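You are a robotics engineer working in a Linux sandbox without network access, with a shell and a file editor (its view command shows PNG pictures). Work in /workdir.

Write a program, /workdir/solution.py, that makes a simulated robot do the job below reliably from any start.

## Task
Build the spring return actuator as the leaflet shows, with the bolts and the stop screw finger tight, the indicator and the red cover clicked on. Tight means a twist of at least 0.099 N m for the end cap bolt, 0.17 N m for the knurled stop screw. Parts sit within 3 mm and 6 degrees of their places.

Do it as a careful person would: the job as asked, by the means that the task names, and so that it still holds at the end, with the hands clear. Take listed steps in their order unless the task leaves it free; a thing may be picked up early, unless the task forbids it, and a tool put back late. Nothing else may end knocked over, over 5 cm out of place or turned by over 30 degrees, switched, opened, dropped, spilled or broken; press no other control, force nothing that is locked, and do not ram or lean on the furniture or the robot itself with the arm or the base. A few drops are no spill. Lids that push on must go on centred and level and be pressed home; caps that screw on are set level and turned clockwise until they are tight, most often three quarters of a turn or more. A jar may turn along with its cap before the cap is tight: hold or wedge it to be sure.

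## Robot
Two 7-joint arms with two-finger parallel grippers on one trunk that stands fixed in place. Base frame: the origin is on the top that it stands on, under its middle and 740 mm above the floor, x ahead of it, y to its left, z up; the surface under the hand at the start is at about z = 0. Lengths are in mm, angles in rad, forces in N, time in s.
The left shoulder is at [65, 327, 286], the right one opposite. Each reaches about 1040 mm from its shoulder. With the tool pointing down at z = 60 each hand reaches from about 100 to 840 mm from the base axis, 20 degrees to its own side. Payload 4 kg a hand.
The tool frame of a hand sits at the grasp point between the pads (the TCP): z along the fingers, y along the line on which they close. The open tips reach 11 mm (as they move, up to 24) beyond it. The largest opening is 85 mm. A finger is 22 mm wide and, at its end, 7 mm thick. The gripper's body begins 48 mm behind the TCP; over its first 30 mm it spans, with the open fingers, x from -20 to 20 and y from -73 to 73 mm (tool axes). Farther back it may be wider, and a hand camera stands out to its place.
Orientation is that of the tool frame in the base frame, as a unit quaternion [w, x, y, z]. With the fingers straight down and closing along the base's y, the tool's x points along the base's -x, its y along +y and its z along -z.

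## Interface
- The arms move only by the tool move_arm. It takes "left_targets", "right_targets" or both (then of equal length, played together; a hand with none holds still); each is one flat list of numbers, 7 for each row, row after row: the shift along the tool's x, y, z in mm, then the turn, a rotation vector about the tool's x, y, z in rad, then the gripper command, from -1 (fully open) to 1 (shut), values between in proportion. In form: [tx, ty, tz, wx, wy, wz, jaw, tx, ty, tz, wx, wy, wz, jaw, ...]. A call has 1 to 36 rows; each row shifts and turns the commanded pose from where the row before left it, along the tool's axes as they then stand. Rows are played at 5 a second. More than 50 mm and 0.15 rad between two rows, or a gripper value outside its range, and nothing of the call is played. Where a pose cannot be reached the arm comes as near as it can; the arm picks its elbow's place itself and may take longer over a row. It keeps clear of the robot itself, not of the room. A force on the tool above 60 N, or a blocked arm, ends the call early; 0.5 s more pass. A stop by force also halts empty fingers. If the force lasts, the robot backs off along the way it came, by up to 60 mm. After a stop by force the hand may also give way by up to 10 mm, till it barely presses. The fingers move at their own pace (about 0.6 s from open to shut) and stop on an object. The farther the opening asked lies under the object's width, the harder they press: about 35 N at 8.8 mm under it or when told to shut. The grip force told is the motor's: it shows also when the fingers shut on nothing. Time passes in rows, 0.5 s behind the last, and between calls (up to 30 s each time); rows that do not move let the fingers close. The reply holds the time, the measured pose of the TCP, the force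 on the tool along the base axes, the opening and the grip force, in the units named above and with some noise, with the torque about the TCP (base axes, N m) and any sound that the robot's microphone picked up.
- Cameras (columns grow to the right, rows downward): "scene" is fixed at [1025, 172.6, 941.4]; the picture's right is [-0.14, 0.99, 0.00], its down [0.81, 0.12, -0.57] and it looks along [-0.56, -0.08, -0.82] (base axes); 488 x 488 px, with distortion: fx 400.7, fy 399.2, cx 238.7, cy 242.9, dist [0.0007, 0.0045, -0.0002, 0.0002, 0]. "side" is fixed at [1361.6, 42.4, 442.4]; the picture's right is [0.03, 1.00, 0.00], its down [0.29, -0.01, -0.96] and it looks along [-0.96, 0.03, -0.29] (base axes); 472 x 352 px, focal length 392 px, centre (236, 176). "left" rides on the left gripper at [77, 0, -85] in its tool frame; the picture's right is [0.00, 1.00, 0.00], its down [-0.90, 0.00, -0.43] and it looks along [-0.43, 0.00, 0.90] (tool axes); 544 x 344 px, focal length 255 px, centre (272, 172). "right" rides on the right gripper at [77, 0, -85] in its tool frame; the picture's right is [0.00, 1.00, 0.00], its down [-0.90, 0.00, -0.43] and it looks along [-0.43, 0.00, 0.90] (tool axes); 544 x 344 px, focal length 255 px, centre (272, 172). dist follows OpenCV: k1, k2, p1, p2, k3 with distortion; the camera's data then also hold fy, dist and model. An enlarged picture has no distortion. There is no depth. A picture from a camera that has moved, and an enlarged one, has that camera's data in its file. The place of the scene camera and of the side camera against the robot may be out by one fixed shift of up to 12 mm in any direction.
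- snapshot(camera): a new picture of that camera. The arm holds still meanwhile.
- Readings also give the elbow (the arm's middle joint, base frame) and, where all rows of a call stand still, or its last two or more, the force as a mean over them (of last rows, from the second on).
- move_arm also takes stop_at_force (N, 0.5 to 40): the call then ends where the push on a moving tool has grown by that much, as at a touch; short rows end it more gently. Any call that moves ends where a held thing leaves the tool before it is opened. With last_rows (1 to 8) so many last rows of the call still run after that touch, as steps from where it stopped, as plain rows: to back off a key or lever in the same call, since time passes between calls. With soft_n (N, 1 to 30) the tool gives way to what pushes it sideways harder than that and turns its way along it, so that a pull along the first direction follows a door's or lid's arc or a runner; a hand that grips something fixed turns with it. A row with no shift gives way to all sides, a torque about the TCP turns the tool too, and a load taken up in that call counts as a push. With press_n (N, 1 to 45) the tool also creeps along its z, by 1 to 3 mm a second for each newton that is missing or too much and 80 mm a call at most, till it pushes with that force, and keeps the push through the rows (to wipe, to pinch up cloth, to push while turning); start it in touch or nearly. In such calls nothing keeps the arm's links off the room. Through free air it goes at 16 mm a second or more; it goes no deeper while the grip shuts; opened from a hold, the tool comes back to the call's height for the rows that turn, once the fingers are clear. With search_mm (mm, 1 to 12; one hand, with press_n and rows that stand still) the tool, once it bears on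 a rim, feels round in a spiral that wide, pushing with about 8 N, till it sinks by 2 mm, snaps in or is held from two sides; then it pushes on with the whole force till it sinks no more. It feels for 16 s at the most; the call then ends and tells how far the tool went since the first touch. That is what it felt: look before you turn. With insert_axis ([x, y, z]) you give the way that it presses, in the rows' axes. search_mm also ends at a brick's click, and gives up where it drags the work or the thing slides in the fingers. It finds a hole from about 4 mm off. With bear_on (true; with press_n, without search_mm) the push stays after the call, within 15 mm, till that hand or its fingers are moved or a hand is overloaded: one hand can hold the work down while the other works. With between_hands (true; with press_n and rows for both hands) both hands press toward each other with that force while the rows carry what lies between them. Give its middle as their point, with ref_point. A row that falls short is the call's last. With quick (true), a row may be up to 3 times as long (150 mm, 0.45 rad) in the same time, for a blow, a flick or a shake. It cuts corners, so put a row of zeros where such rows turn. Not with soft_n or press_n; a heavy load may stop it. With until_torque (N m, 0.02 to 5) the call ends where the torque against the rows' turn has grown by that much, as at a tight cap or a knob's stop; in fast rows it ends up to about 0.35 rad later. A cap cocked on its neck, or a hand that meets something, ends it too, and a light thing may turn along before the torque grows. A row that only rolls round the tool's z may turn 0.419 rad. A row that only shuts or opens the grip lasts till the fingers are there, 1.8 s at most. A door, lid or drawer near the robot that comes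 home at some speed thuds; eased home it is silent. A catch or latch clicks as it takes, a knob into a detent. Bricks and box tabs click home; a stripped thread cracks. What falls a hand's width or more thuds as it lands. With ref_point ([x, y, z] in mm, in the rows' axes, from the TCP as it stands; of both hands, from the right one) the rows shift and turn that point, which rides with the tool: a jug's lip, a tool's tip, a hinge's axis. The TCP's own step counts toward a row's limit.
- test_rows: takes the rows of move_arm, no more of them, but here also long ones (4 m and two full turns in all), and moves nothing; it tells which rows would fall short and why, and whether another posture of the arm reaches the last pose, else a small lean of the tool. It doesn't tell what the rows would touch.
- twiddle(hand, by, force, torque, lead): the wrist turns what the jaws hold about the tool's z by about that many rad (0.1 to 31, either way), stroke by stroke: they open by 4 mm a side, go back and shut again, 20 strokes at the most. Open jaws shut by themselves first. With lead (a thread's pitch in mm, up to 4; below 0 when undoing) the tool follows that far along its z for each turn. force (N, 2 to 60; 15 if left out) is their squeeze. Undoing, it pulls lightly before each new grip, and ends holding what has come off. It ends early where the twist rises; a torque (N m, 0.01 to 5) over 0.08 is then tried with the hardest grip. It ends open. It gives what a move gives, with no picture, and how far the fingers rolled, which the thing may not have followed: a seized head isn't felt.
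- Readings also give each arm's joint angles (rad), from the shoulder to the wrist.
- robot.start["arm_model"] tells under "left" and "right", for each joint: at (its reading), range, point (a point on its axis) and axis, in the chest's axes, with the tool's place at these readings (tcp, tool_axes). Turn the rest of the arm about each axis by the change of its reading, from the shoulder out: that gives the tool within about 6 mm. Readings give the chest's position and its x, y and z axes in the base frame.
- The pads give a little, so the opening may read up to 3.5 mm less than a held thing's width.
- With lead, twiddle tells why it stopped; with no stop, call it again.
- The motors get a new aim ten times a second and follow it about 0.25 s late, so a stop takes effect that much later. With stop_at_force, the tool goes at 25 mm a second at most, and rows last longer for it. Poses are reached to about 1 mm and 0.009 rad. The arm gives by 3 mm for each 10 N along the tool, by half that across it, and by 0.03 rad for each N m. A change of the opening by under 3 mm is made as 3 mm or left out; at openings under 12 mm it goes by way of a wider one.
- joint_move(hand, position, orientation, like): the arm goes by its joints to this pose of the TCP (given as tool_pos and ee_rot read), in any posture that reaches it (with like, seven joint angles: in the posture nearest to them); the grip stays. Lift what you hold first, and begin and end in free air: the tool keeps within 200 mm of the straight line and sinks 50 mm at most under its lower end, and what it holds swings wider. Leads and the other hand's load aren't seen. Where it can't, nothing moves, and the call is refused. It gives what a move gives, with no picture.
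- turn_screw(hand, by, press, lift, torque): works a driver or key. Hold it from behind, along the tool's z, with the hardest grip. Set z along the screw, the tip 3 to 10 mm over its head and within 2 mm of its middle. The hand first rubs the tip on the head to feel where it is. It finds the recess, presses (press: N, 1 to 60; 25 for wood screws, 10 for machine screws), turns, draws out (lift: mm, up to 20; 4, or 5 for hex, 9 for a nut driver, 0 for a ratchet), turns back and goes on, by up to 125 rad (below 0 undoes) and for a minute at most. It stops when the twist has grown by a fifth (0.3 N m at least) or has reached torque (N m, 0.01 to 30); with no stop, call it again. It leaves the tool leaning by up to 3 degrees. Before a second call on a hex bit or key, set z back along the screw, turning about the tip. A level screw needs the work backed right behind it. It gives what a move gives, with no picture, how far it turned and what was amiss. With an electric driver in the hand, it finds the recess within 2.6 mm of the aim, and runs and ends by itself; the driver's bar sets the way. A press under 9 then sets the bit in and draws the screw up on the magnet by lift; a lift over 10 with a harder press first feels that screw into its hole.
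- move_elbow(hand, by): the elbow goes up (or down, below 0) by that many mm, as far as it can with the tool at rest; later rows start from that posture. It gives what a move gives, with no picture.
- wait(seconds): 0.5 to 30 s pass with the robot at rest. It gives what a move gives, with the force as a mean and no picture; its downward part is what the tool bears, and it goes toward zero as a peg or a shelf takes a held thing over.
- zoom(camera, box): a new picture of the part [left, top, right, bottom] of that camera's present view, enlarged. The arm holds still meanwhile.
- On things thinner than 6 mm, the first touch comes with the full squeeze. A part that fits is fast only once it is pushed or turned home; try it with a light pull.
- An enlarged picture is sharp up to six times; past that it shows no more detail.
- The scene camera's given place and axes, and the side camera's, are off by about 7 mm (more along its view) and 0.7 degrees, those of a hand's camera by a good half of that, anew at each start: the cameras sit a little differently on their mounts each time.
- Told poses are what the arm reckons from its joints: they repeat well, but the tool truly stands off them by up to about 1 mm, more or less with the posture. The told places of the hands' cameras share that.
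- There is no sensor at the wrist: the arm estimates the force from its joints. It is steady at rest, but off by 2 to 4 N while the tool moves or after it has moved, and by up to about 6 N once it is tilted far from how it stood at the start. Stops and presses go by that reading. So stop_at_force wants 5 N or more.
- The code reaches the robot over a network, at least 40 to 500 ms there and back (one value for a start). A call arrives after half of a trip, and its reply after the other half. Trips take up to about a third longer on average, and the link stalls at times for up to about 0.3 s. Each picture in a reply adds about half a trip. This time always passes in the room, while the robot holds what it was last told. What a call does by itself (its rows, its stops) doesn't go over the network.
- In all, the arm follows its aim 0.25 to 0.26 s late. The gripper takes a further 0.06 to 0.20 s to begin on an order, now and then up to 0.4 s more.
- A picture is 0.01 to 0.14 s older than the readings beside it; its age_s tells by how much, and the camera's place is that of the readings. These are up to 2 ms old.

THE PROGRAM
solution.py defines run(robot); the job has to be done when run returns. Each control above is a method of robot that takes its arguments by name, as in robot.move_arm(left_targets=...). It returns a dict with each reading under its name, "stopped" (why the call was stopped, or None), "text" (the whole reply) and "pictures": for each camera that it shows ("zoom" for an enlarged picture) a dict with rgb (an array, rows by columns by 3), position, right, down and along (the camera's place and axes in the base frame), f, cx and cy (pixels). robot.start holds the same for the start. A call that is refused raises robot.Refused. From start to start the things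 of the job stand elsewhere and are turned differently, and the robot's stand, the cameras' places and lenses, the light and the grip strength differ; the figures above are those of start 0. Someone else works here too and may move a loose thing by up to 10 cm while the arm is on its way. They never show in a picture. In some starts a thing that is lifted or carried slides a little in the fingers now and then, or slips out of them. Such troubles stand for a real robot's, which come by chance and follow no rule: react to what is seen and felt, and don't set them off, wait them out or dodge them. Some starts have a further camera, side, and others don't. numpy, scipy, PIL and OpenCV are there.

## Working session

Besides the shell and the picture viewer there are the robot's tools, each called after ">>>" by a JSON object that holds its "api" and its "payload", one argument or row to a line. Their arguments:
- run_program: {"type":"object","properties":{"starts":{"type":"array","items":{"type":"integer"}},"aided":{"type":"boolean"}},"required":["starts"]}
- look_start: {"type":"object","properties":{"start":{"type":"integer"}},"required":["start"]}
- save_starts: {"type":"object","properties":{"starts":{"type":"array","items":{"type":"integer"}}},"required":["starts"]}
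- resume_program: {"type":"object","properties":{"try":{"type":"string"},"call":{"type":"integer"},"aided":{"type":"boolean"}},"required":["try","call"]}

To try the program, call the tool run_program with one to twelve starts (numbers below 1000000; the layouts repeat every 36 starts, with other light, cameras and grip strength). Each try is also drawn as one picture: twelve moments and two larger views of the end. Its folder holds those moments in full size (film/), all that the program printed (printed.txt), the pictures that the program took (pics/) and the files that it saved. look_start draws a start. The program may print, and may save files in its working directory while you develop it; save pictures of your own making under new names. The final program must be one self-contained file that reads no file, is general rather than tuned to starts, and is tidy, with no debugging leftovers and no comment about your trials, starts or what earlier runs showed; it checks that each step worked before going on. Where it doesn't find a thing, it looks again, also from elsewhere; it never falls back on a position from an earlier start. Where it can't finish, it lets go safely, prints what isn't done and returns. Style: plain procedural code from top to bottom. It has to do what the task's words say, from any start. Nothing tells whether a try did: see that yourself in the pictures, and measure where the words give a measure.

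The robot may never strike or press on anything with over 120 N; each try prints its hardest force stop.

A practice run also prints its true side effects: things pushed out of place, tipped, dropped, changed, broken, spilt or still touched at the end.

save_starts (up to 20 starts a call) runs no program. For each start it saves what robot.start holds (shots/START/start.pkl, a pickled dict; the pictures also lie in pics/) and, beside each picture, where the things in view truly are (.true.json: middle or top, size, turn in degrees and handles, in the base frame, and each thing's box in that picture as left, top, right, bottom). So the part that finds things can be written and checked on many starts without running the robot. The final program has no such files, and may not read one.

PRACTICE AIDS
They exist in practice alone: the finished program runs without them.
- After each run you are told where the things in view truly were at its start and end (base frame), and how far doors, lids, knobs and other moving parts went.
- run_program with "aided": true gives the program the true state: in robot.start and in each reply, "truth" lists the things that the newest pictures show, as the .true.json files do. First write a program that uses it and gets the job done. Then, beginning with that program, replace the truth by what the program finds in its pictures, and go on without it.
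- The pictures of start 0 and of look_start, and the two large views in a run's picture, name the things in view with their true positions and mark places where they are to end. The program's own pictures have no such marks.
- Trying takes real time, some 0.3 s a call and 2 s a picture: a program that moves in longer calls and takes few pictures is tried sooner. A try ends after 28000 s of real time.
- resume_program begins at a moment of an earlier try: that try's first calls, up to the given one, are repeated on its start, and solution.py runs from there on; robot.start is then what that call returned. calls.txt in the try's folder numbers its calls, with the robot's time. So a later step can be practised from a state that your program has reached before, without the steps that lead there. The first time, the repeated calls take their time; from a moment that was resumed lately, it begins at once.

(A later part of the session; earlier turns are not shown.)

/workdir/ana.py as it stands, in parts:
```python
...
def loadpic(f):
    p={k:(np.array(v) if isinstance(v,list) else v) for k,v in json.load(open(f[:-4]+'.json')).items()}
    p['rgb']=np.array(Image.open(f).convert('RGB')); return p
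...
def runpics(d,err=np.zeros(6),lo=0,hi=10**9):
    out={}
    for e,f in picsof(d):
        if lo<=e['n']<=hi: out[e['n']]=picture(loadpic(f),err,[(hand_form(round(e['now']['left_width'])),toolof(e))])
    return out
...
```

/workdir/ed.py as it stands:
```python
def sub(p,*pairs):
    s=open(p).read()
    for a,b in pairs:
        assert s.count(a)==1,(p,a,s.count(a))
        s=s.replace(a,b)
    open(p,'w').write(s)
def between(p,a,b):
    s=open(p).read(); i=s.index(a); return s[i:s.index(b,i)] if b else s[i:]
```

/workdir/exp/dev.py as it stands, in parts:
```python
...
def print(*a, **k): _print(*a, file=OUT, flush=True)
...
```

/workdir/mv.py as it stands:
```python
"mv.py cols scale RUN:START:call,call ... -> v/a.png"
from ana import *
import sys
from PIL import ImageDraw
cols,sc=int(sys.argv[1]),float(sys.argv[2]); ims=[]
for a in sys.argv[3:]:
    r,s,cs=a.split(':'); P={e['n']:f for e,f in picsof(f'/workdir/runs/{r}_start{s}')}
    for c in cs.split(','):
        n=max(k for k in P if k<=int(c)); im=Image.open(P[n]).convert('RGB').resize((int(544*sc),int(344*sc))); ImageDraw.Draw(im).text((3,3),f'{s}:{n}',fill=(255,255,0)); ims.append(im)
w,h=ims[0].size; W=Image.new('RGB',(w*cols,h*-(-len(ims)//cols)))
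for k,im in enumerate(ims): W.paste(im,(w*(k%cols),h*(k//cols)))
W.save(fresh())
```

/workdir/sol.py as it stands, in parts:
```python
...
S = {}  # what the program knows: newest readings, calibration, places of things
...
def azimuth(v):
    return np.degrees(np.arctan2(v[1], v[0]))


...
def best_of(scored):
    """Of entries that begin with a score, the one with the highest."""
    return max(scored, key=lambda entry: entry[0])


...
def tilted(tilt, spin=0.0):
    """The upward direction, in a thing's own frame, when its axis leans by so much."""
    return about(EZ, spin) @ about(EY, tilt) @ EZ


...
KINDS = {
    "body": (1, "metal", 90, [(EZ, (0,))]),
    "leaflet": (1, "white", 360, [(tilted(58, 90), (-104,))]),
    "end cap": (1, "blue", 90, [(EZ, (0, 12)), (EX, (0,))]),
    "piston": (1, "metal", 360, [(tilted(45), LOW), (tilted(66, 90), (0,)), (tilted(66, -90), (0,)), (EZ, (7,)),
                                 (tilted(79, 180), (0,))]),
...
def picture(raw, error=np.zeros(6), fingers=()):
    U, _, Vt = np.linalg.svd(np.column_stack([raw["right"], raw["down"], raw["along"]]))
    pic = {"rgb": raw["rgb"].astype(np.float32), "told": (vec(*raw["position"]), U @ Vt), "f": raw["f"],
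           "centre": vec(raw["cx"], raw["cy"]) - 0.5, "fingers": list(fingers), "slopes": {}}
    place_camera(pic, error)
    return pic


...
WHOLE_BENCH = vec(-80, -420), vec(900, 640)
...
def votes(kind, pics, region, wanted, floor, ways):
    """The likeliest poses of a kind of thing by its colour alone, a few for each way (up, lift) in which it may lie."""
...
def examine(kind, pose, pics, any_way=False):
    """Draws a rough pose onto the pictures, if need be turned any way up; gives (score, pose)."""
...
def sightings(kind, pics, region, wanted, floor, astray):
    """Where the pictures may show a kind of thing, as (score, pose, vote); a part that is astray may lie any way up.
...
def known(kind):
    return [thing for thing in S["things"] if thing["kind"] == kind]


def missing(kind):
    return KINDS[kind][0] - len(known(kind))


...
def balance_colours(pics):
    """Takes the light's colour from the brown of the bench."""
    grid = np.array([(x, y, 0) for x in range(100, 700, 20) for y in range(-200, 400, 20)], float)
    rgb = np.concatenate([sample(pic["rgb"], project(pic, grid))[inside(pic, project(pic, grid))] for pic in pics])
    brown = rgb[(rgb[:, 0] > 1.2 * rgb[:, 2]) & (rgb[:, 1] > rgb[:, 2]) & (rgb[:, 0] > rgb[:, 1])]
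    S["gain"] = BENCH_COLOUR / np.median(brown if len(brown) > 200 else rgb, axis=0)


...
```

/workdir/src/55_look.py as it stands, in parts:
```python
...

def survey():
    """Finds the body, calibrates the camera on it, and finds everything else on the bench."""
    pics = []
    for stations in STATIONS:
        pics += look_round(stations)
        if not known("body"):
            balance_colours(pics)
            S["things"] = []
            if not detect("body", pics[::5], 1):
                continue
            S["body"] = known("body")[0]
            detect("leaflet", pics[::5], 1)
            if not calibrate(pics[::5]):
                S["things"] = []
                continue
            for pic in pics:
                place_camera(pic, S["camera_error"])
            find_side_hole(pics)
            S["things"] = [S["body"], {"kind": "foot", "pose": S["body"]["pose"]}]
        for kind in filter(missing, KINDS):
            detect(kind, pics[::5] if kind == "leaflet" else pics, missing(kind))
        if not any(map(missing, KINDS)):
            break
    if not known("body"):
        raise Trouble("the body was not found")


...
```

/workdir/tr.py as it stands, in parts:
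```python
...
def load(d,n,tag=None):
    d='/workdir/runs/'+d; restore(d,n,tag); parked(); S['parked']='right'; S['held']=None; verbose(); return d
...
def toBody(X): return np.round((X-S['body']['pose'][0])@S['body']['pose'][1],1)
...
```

View /workdir/v/a.png

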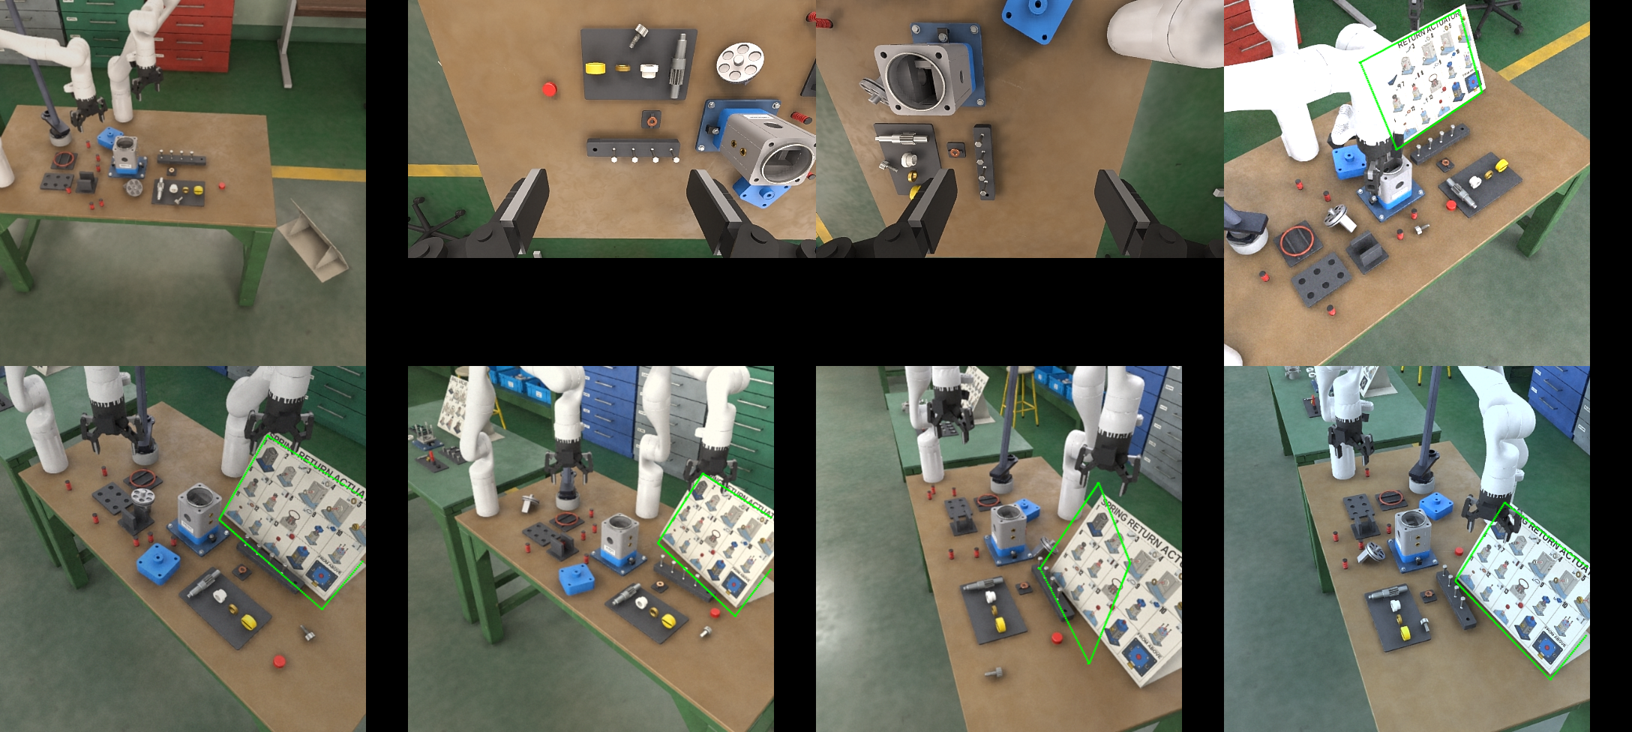

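```bash
cd /workdir && cat > t_a.py <<'EOF'
from tk import *
import glob
def scene(d):
    raw=loadpic(d+'/pics/000_scene.png'); p=picture(raw); g=S['gain']; sol.balance_colours([p]); p['rgb']=(p['rgb']*S['gain']/g).astype(np.float32); S['gain']=g; return p
for d in sorted(glob.glob('runs/02[2457]_start*'))[::-1][int(sys.argv[1])::2]:
    d=d[5:]
    try: d=load(d,70,'surveyed')
    except Exception as e: continue
    P=list(runpics(d,S['camera_error'],0,26).values())[:20:5]; was=known('leaflet')
    S['things']=[S['body']]+known('foot'); out=[]
    for Q in (P,P+[scene(d)]):
        t=time.time(); vs=sorted(votes('leaflet',Q,WHOLE_BENCH,10,0,[(tilted(58,90),-104)]),key=lambda e:-e[0])
        ex=[(*examine('leaflet',p,P),k,v) for k,(v,p) in enumerate(vs)]
        s,p,k,v=best_of(ex); out.append(f"{s:.2f} #{k} v{v:.2f}/{vs[0][0]:.2f} {toBody(p[0])[:2].round()} {azimuth(p[1][:,0]):.0f} {time.time()-t:.0f}s")
    print(d[-11:],' | '.join(out),flush=True)
EOF
export OMP_NUM_THREADS=1; (python3 t_a.py 0 > v/ta.txt 2>&1 &); python3 t_a.py 1; sleep 6; cat v/ta.txt
```

```text
027_start60 0.80 #0 v0.46/0.46 [304. 224.] 45 2s | 0.80 #0 v0.45/0.45 [304. 224.] 45 2s
027_start34 0.83 #0 v0.43/0.43 [311. 222.] 59 2s | 0.84 #0 v0.48/0.48 [311. 222.] 59 2s
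027_start32 0.80 #1 v0.43/0.44 [323. 241.] 48 2s | 0.80 #1 v0.54/0.55 [323. 241.] 48 2s
027_start30 0.68 #5 v0.28/0.33 [368. 183.] 51 2s | 0.68 #0 v0.39/0.39 [369. 183.] 51 2s
025_start55 0.81 #0 v0.47/0.47 [357. 186.] 40 2s | 0.80 #0 v0.54/0.54 [355. 186.] 40 2s
025_start47 0.83 #2 v0.32/0.37 [335. 227.] 50 2s | 0.56 #0 v0.41/0.41 [265. 157.] -164 2s
025_start43 0.77 #0 v0.46/0.46 [301. 207.] 45 2s | 0.77 #0 v0.54/0.54 [301. 207.] 45 2s
025_start40 0.82 #0 v0.46/0.46 [308. 222.] 56 2s | 0.82 #0 v0.54/0.54 [308. 222.] 56 2s
025_start38 0.78 #0 v0.44/0.44 [252. 200.] 45 2s | 0.78 #0 v0.51/0.51 [252. 200.] 45 2s
/024_start8 0.85 #0 v0.50/0.50 [246. 219.] 27 2s | 0.85 #0 v0.52/0.52 [246. 219.] 27 2s
024_start18 0.71 #0 v0.40/0.40 [220. 174.] 40 2s | 0.73 #0 v0.47/0.47 [220. 173.] 40 2s
024_start16 0.85 #0 v0.42/0.42 [217. 269.] 45 2s | 0.85 #0 v0.45/0.45 [217. 269.] 45 2s
024_start14 0.78 #0 v0.45/0.45 [262. 215.] 34 2s | 0.78 #0 v0.48/0.48 [262. 215.] 34 2s
/022_start9 0.81 #0 v0.43/0.43 [218. 227.] 51 2s | 0.81 #0 v0.50/0.50 [218. 227.] 51 2s
/022_start5 0.84 #2 v0.39/0.42 [238. 243.] 49 2s | 0.84 #1 v0.45/0.46 [238. 243.] 49 2s
/022_start2 0.80 #0 v0.45/0.45 [254. 200.] 45 2s | 0.65 #3 v0.41/0.46 [304. 200.] 45 2s
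022_start10 0.77 #0 v0.48/0.48 [282. 225.] 48 2s | 0.77 #0 v0.58/0.58 [282. 225.] 48 2s
027_start63 0.79 #0 v0.43/0.43 [261. 203.] 42 2s | 0.82 #0 v0.44/0.44 [261. 203.] 42 2s
027_start35 0.78 #0 v0.44/0.44 [235. 218.] 44 2s | 0.78 #0 v0.54/0.54 [235. 218.] 44 2s
027_start33 0.78 #1 v0.36/0.39 [337. 222.] 58 2s | 0.77 #3 v0.39/0.41 [335. 221.] 59 2s
027_start31 0.80 #1 v0.37/0.41 [357. 201.] 47 2s | 0.76 #4 v0.40/0.48 [356. 201.] 47 2s
027_start29 0.85 #1 v0.36/0.39 [330. 225.] 41 2s | 0.85 #0 v0.50/0.50 [330. 225.] 41 2s
025_start48 0.87 #0 v0.43/0.43 [226. 226.] 37 2s | 0.87 #0 v0.46/0.46 [227. 226.] 37 2s
025_start44 0.84 #0 v0.49/0.49 [246. 218.] 27 2s | 0.84 #0 v0.61/0.61 [246. 218.] 27 2s
025_start42 0.74 #0 v0.50/0.50 [301. 242.] 43 2s | 0.75 #0 v0.56/0.56 [302. 242.] 43 2s
025_start36 0.90 #0 v0.48/0.48 [178. 248.] 38 2s | 0.90 #0 v0.53/0.53 [178. 248.] 38 2s
024_start19 0.78 #0 v0.45/0.45 [355. 187.] 39 2s | 0.84 #0 v0.49/0.49 [357. 186.] 40 2s
024_start17 0.79 #0 v0.53/0.53 [292. 232.] 46 2s | 0.78 #0 v0.54/0.54 [291. 232.] 46 2s
024_start15 0.83 #0 v0.46/0.46 [330. 215.] 45 2s | 0.84 #0 v0.41/0.41 [330. 215.] 45 2s
024_start11 0.88 #1 v0.34/0.36 [333. 227.] 50 2s | 0.50 #7 v0.39/0.45 [267. 222.] 49 2s
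/022_start7 0.81 #0 v0.47/0.47 [299. 208.] 44 2s | 0.82 #2 v0.45/0.47 [299. 208.] 44 2s
/022_start4 0.83 #0 v0.43/0.43 [308. 222.] 56 2s | 0.83 #0 v0.51/0.51 [308. 222.] 56 2s
022_start13 0.77 #0 v0.49/0.49 [302. 274.] 45 2s | 0.77 #4 v0.44/0.47 [302. 274.] 45 2s
/022_start1 0.23 #7 v0.12/0.12 [  64. -339.] -64 1s | 0.17 #2 v0.17/0.20 [-156.  388.] 112 1s
```

```bash
cd /workdir && python3 lg.py 027 32 765 812 | cut -c1-170 | grep -v zoom | head -40; python3 mv.py 3 1 027:32:766,774,777,783,784,790,796,803,811
```

```text
765 1894 move [-6.1, 129.2, 198.4] L20 w 85.1 F [-2, 3, 1] 
769 1910 move [110.9, 175.5, 228.9] L5 w 12.8 F [-1, 2, 0] 
771 1916 move [57.4, 202.0, 94.7] L35 w 12.8 F [-2, 3, 2] 
773 1917 move [70.5, 232.2, 50.0] L36 w 12.8 F [-3, 2, 2] 
775 1920 move [76.0, 246.0, 29.7] L36 w 12.8 F [-2, 3, 2] st10 
776 1921 move [75.8, 245.9, 29.8] L36 w 9.2 F [-2, 3, 3] 
778 1922 move [75.4, 245.4, 79.8] L36 w 9.2 F [-2, 1, 2] 
779 1925 move [75.6, 245.9, 229.7] L35 w 9.2 F [-2, 2, 1] 
781 1928 move [54.0, 192.7, 257.2] L31 w 0.0 F [0, 2, 2] 
783 1932 move [46.8, 195.8, 272.4] L15 w 85.1 F [0, 1, -1] 
801 1970 move [30.0, 212.0, 303.1] L15 w 85.1 F [0, 2, 0] 
803 1979 move [103.5, 443.0, 253.5] L20 w 85.1 F [0, 1, 0] 
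805 1980 move [103.2, 443.0, 285.1] L20 w 85.1 F [2, 2, 0] 
807 1984 move [50.4, 246.5, 253.7] L20 w 85.1 F [-1, 3, 0] 
809 1986 move [50.5, 246.2, 314.9] L20 w 85.1 F [-1, 2, 0] 
811 1993 move [-21.5, 515.0, 253.8] L20 w 85.1 F [0, 1, 0] 
```

View /workdir/v/a.png

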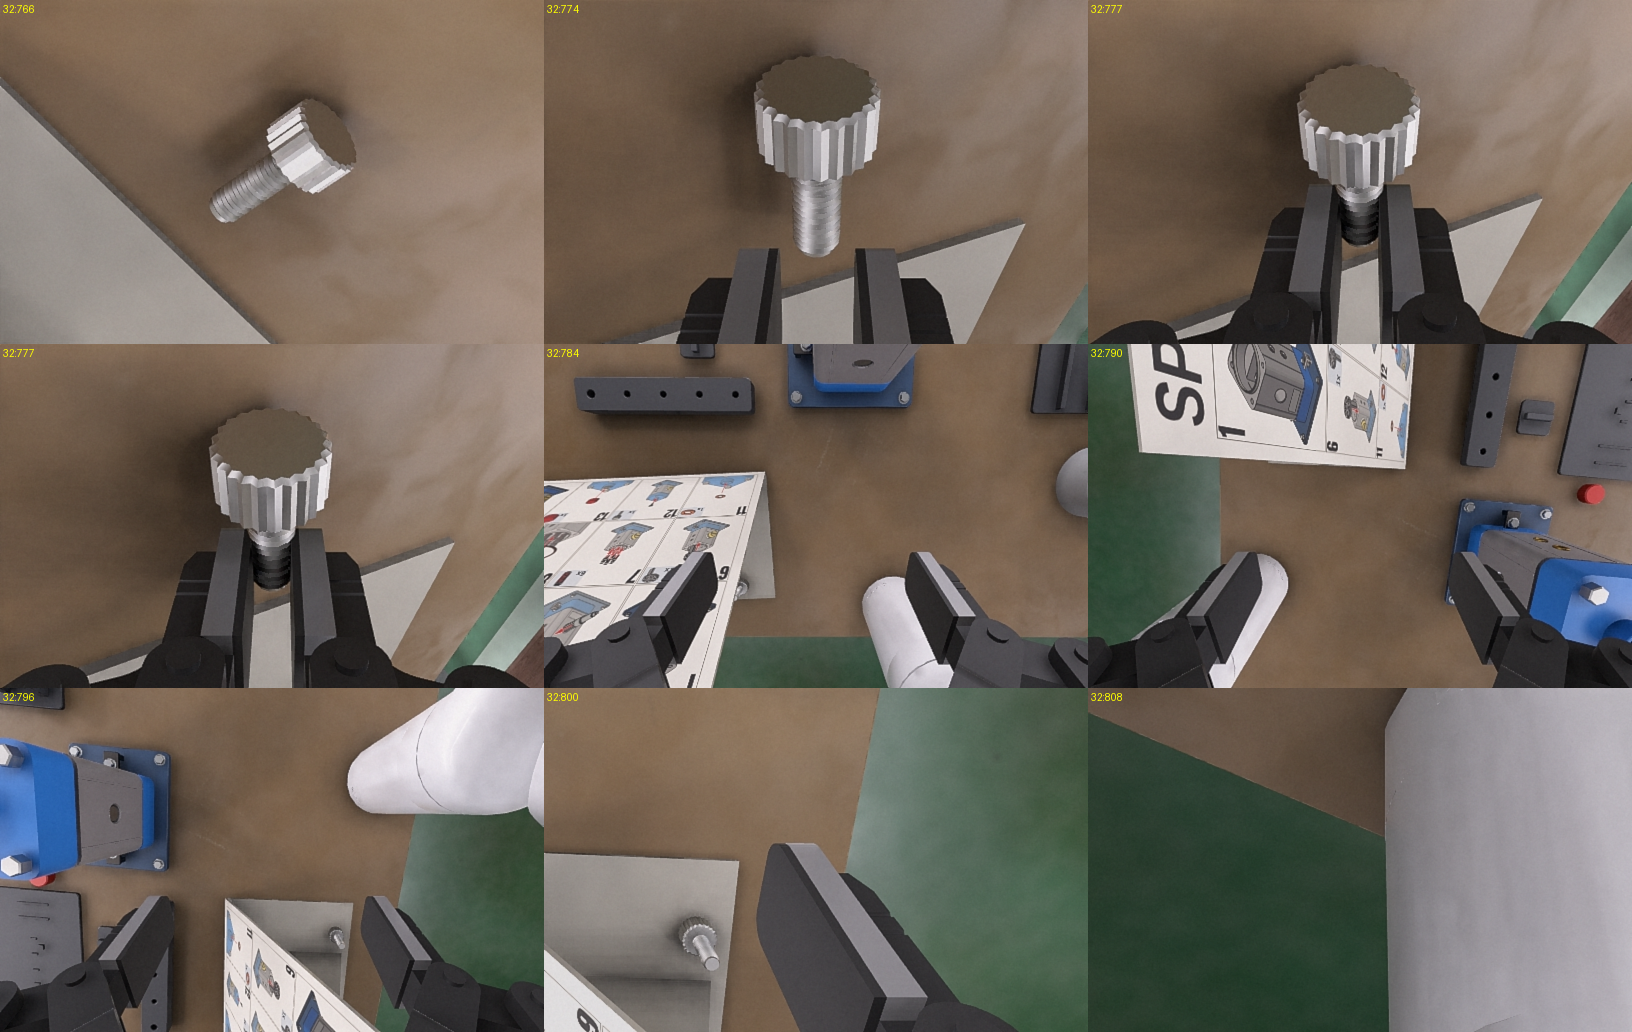

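```bash
cd /workdir && python3 - <<'EOF'
from ed import *
sub('src/55_look.py',
('''def survey():
''','''def find_leaflet(pics, least):
    """Adds the leaflet to the known things if it scores so much; its print misleads, so many places are tried."""
    score, pose, _ = best_of([(0, None, 0), *sightings("leaflet", pics, WHOLE_BENCH, 30, 0, False)])
    S["things"] = [thing for thing in S["things"] if thing["kind"] != "leaflet"]
    if score > 0.35:
        S["things"].append({"kind": "leaflet", "pose": pose})
    return score


def survey():
'''))
EOF
cat > t_a.py <<'EOF'
from tk import *
import glob
EXP={'tray':(240,-135),'rack':(240,55),'spring plate':(-300,-110),'seal plate':(-300,20),'piston holder':(-165,-121),'washer stand':(200,-17),'pinion':(160,-135),'bush':(218,-129),'collar':(270,-135),'indicator':(324,-135),'seal':(-300,20),'washer':(200,-17)}
for d in sorted(glob.glob('runs/02[2457]_start*')):
    try: d=load(d[5:],70,'surveyed')
    except Exception as e: continue
    out=[]
    for k in KINDS:
        if missing(k): out.append('no '+k)
        for t in known(k):
            p=toBody(t['pose'][0])
            if k in EXP and np.linalg.norm(p[:2]-EXP[k])>12: out.append(f'{k}@{p.round()}')
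            if k=='bolt' and (abs(p[1]-55)>5 or abs(p[2]-54)>4): out.append(f'{k}@{p.round()}')
    n=[x[0] for x in pickle.load(open(d+'/snap.pkl','rb'))][0]
    print(d[-11:],n,out, 'screw',[toBody(t['pose'][0]).round().tolist() for t in known('stop screw')],'cover',[toBody(t['pose'][0]).round().tolist() for t in known('cover')])
EOF
OMP_NUM_THREADS=1 python3 t_a.py; grep -c "not there" runs/02[247]*/notes.txt | grep -v ":0"
```

```text
/022_start1 67 ['no leaflet'] screw [[240.0, -196.0, 17.0]] cover [[426.0, -89.0, -0.0]]
022_start10 42 [] screw [[420.0, -126.0, 11.0]] cover [[76.0, -214.0, -0.0]]
022_start13 42 [] screw [[111.0, -160.0, 11.0]] cover [[389.0, 37.0, -0.0]]
/022_start2 42 [] screw [[240.0, -196.0, 17.0]] cover [[261.0, -6.0, 0.0]]
/022_start4 42 [] screw [[160.0, -245.0, 11.0]] cover [[425.0, 38.0, -0.0]]
/022_start5 42 [] screw [[110.0, 31.0, 11.0]] cover [[322.0, -18.0, 0.0]]
/022_start7 43 [] screw [[254.0, -199.0, 17.0]] cover [[281.0, -49.0, 0.0]]
/022_start9 43 [] screw [[111.0, -17.0, 11.0]] cover [[414.0, -31.0, -0.0]]
024_start11 43 [] screw [[-8.0, -152.0, 11.0]] cover [[114.0, -144.0, -0.0]]
024_start14 43 [] screw [[54.0, -105.0, 11.0]] cover [[399.0, -36.0, 0.0]]
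024_start15 66 [] screw [[258.0, -226.0, 11.0]] cover [[6.0, 207.0, -0.0]]
024_start16 42 [] screw [[319.0, -21.0, 11.0]] cover [[439.0, -107.0, -0.0]]
024_start17 42 [] screw [[72.0, 97.0, 11.0]] cover [[475.0, -26.0, -0.0]]
024_start18 43 [] screw [[448.0, -44.0, 11.0]] cover [[441.0, -154.0, -0.0]]
024_start19 42 [] screw [[316.0, -198.0, 17.0]] cover [[29.0, 144.0, -0.0]]
/024_start8 42 [] screw [[418.0, -78.0, 11.0]] cover [[393.0, 8.0, -0.0]]
025_start36 43 [] screw [[363.0, -58.0, 11.0]] cover [[196.0, -245.0, -0.0]]
025_start38 42 [] screw [[239.0, -196.0, 17.0]] cover [[261.0, -6.0, 0.0]]
025_start40 44 [] screw [[160.0, -245.0, 11.0]] cover [[425.0, 38.0, -0.0]]
025_start42 42 [] screw [[227.0, -75.0, 17.0]] cover [[38.0, 114.0, -0.0]]
025_start43 42 [] screw [[255.0, -198.0, 17.0]] cover [[282.0, -49.0, 0.0]]
025_start44 42 [] screw [[416.0, -79.0, 11.0]] cover [[391.0, 7.0, -0.0]]
025_start47 43 [] screw [[-8.0, -152.0, 11.0]] cover [[114.0, -144.0, -0.0]]
025_start48 43 [] screw [[414.0, -164.0, 11.0]] cover [[77.0, -120.0, -0.0]]
025_start55 42 [] screw [[316.0, -197.0, 17.0]] cover [[29.0, 144.0, 0.0]]
027_start29 43 [] screw [[341.0, -73.0, 11.0]] cover [[287.0, -48.0, -0.0]]
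027_start30 66 ['rack@[-245. -146.    0.]', 'spring plate@[-288.    7.   -0.]', 'no seal plate', 'piston holder@[-541. -330.   -0.]', 'no spring', 'bolt@[-651.  -31.    6.]', 'bolt@[ 51. 142.   6.]', 'bolt@[388. 155.  54.]', 'bolt@[ 63. 121.  54.]'] screw [[446.0, -185.0, 11.0]] cover [[-407.0, -93.0, 14.0]]
027_start31 43 [] screw [[199.0, -66.0, 17.0]] cover [[17.0, 157.0, 0.0]]
027_start32 44 [] screw [[58.0, 252.0, 11.0]] cover [[106.0, -116.0, -0.0]]
027_start33 42 [] screw [[306.0, -68.0, 17.0]] cover [[49.0, 151.0, -0.0]]
027_start34 43 [] screw [[303.0, -8.0, 10.0]] cover [[371.0, -162.0, -0.0]]
027_start35 42 [] screw [[28.0, -108.0, 11.0]] cover [[388.0, -108.0, 0.0]]
027_start60 43 [] screw [[407.0, 11.0, 11.0]] cover [[-18.0, 160.0, 0.0]]
027_start63 43 [] screw [[431.0, 26.0, 11.0]] cover [[391.0, -227.0, -0.0]]
runs/022_start1/notes.txt:1
runs/022_start5/notes.txt:1
runs/022_start9/notes.txt:2
runs/024_start14/notes.txt:1
runs/024_start17/notes.txt:1
runs/024_start18/notes.txt:1
runs/027_start30/notes.txt:9
runs/027_start32/notes.txt:5
runs/027_start63/notes.txt:2
```

```bash
cd /workdir; ls; cat mk.sh; wc -l src/*
```

```text
14:31 Run 026 = FINAL build A (keep_final_A.py, bak/src_A) unaided 20..29
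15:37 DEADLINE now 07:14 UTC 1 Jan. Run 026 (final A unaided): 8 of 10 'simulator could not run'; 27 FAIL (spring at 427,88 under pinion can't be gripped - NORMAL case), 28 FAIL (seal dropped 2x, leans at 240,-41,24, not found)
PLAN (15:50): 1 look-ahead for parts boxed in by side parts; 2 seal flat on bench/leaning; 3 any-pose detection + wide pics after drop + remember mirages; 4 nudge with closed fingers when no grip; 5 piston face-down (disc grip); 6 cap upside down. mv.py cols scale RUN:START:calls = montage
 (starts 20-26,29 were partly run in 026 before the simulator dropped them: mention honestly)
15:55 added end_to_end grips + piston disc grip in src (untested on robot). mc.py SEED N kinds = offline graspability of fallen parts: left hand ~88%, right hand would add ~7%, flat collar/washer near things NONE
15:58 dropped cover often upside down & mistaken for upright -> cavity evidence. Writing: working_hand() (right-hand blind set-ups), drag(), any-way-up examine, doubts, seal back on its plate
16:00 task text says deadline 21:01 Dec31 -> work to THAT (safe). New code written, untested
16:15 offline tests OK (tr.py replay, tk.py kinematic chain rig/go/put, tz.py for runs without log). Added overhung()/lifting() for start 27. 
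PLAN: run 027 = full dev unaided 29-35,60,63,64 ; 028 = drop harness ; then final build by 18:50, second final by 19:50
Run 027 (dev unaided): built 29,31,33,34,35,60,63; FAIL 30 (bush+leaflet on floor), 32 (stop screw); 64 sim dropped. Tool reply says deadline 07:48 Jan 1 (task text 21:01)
ana.py
bak
cal0.npy
cal0.py
drops.py
ed.py
exp
fake.py
keep_final_A.py
lg.py
lib0.py
mc.py
mk.sh
mkdrop.py
mont.py
mv.py
mz.py
nt.sh
off.py
pics
res.py
runs
shots
sol.py
solution.py
sp.py
src
start0
t1.py
t2.py
t3.py
t4.py
t5.py
t6.py
t7.py
t8.py
t9.py
t_a.py
t_b.py
tab.py
tf.py
tk.py
tp.py
tq.py
tq10.py
tq11.py
tq2.py
tq3.py
tq4.py
tq5.py
tq6.py
tq7.py
tq8.py
tq9.py
tr.py
truth.py
tz.py
v
vw.py
#!/bin/bash
# mk.sh exp/file.py : dev build ; mk.sh : final build (note() lines dropped)
cd /workdir
if [ -z "$1" ]; then cat src/*.py | grep -v '^ *note(' > solution.py; else cat src/*.py exp/dev.py "$@" > solution.py; fi
(cat src/*.py; echo "def note(*a): pass") > sol.py
python3 -c "import ast;ast.parse(open('solution.py').read())"
   225 src/10_base.py
   217 src/20_shapes.py
   224 src/30_vision.py
   221 src/40_motion.py
   279 src/50_find.py
   325 src/55_look.py
   454 src/60_grasp.py
   352 src/70_steps.py
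  2297 total
```

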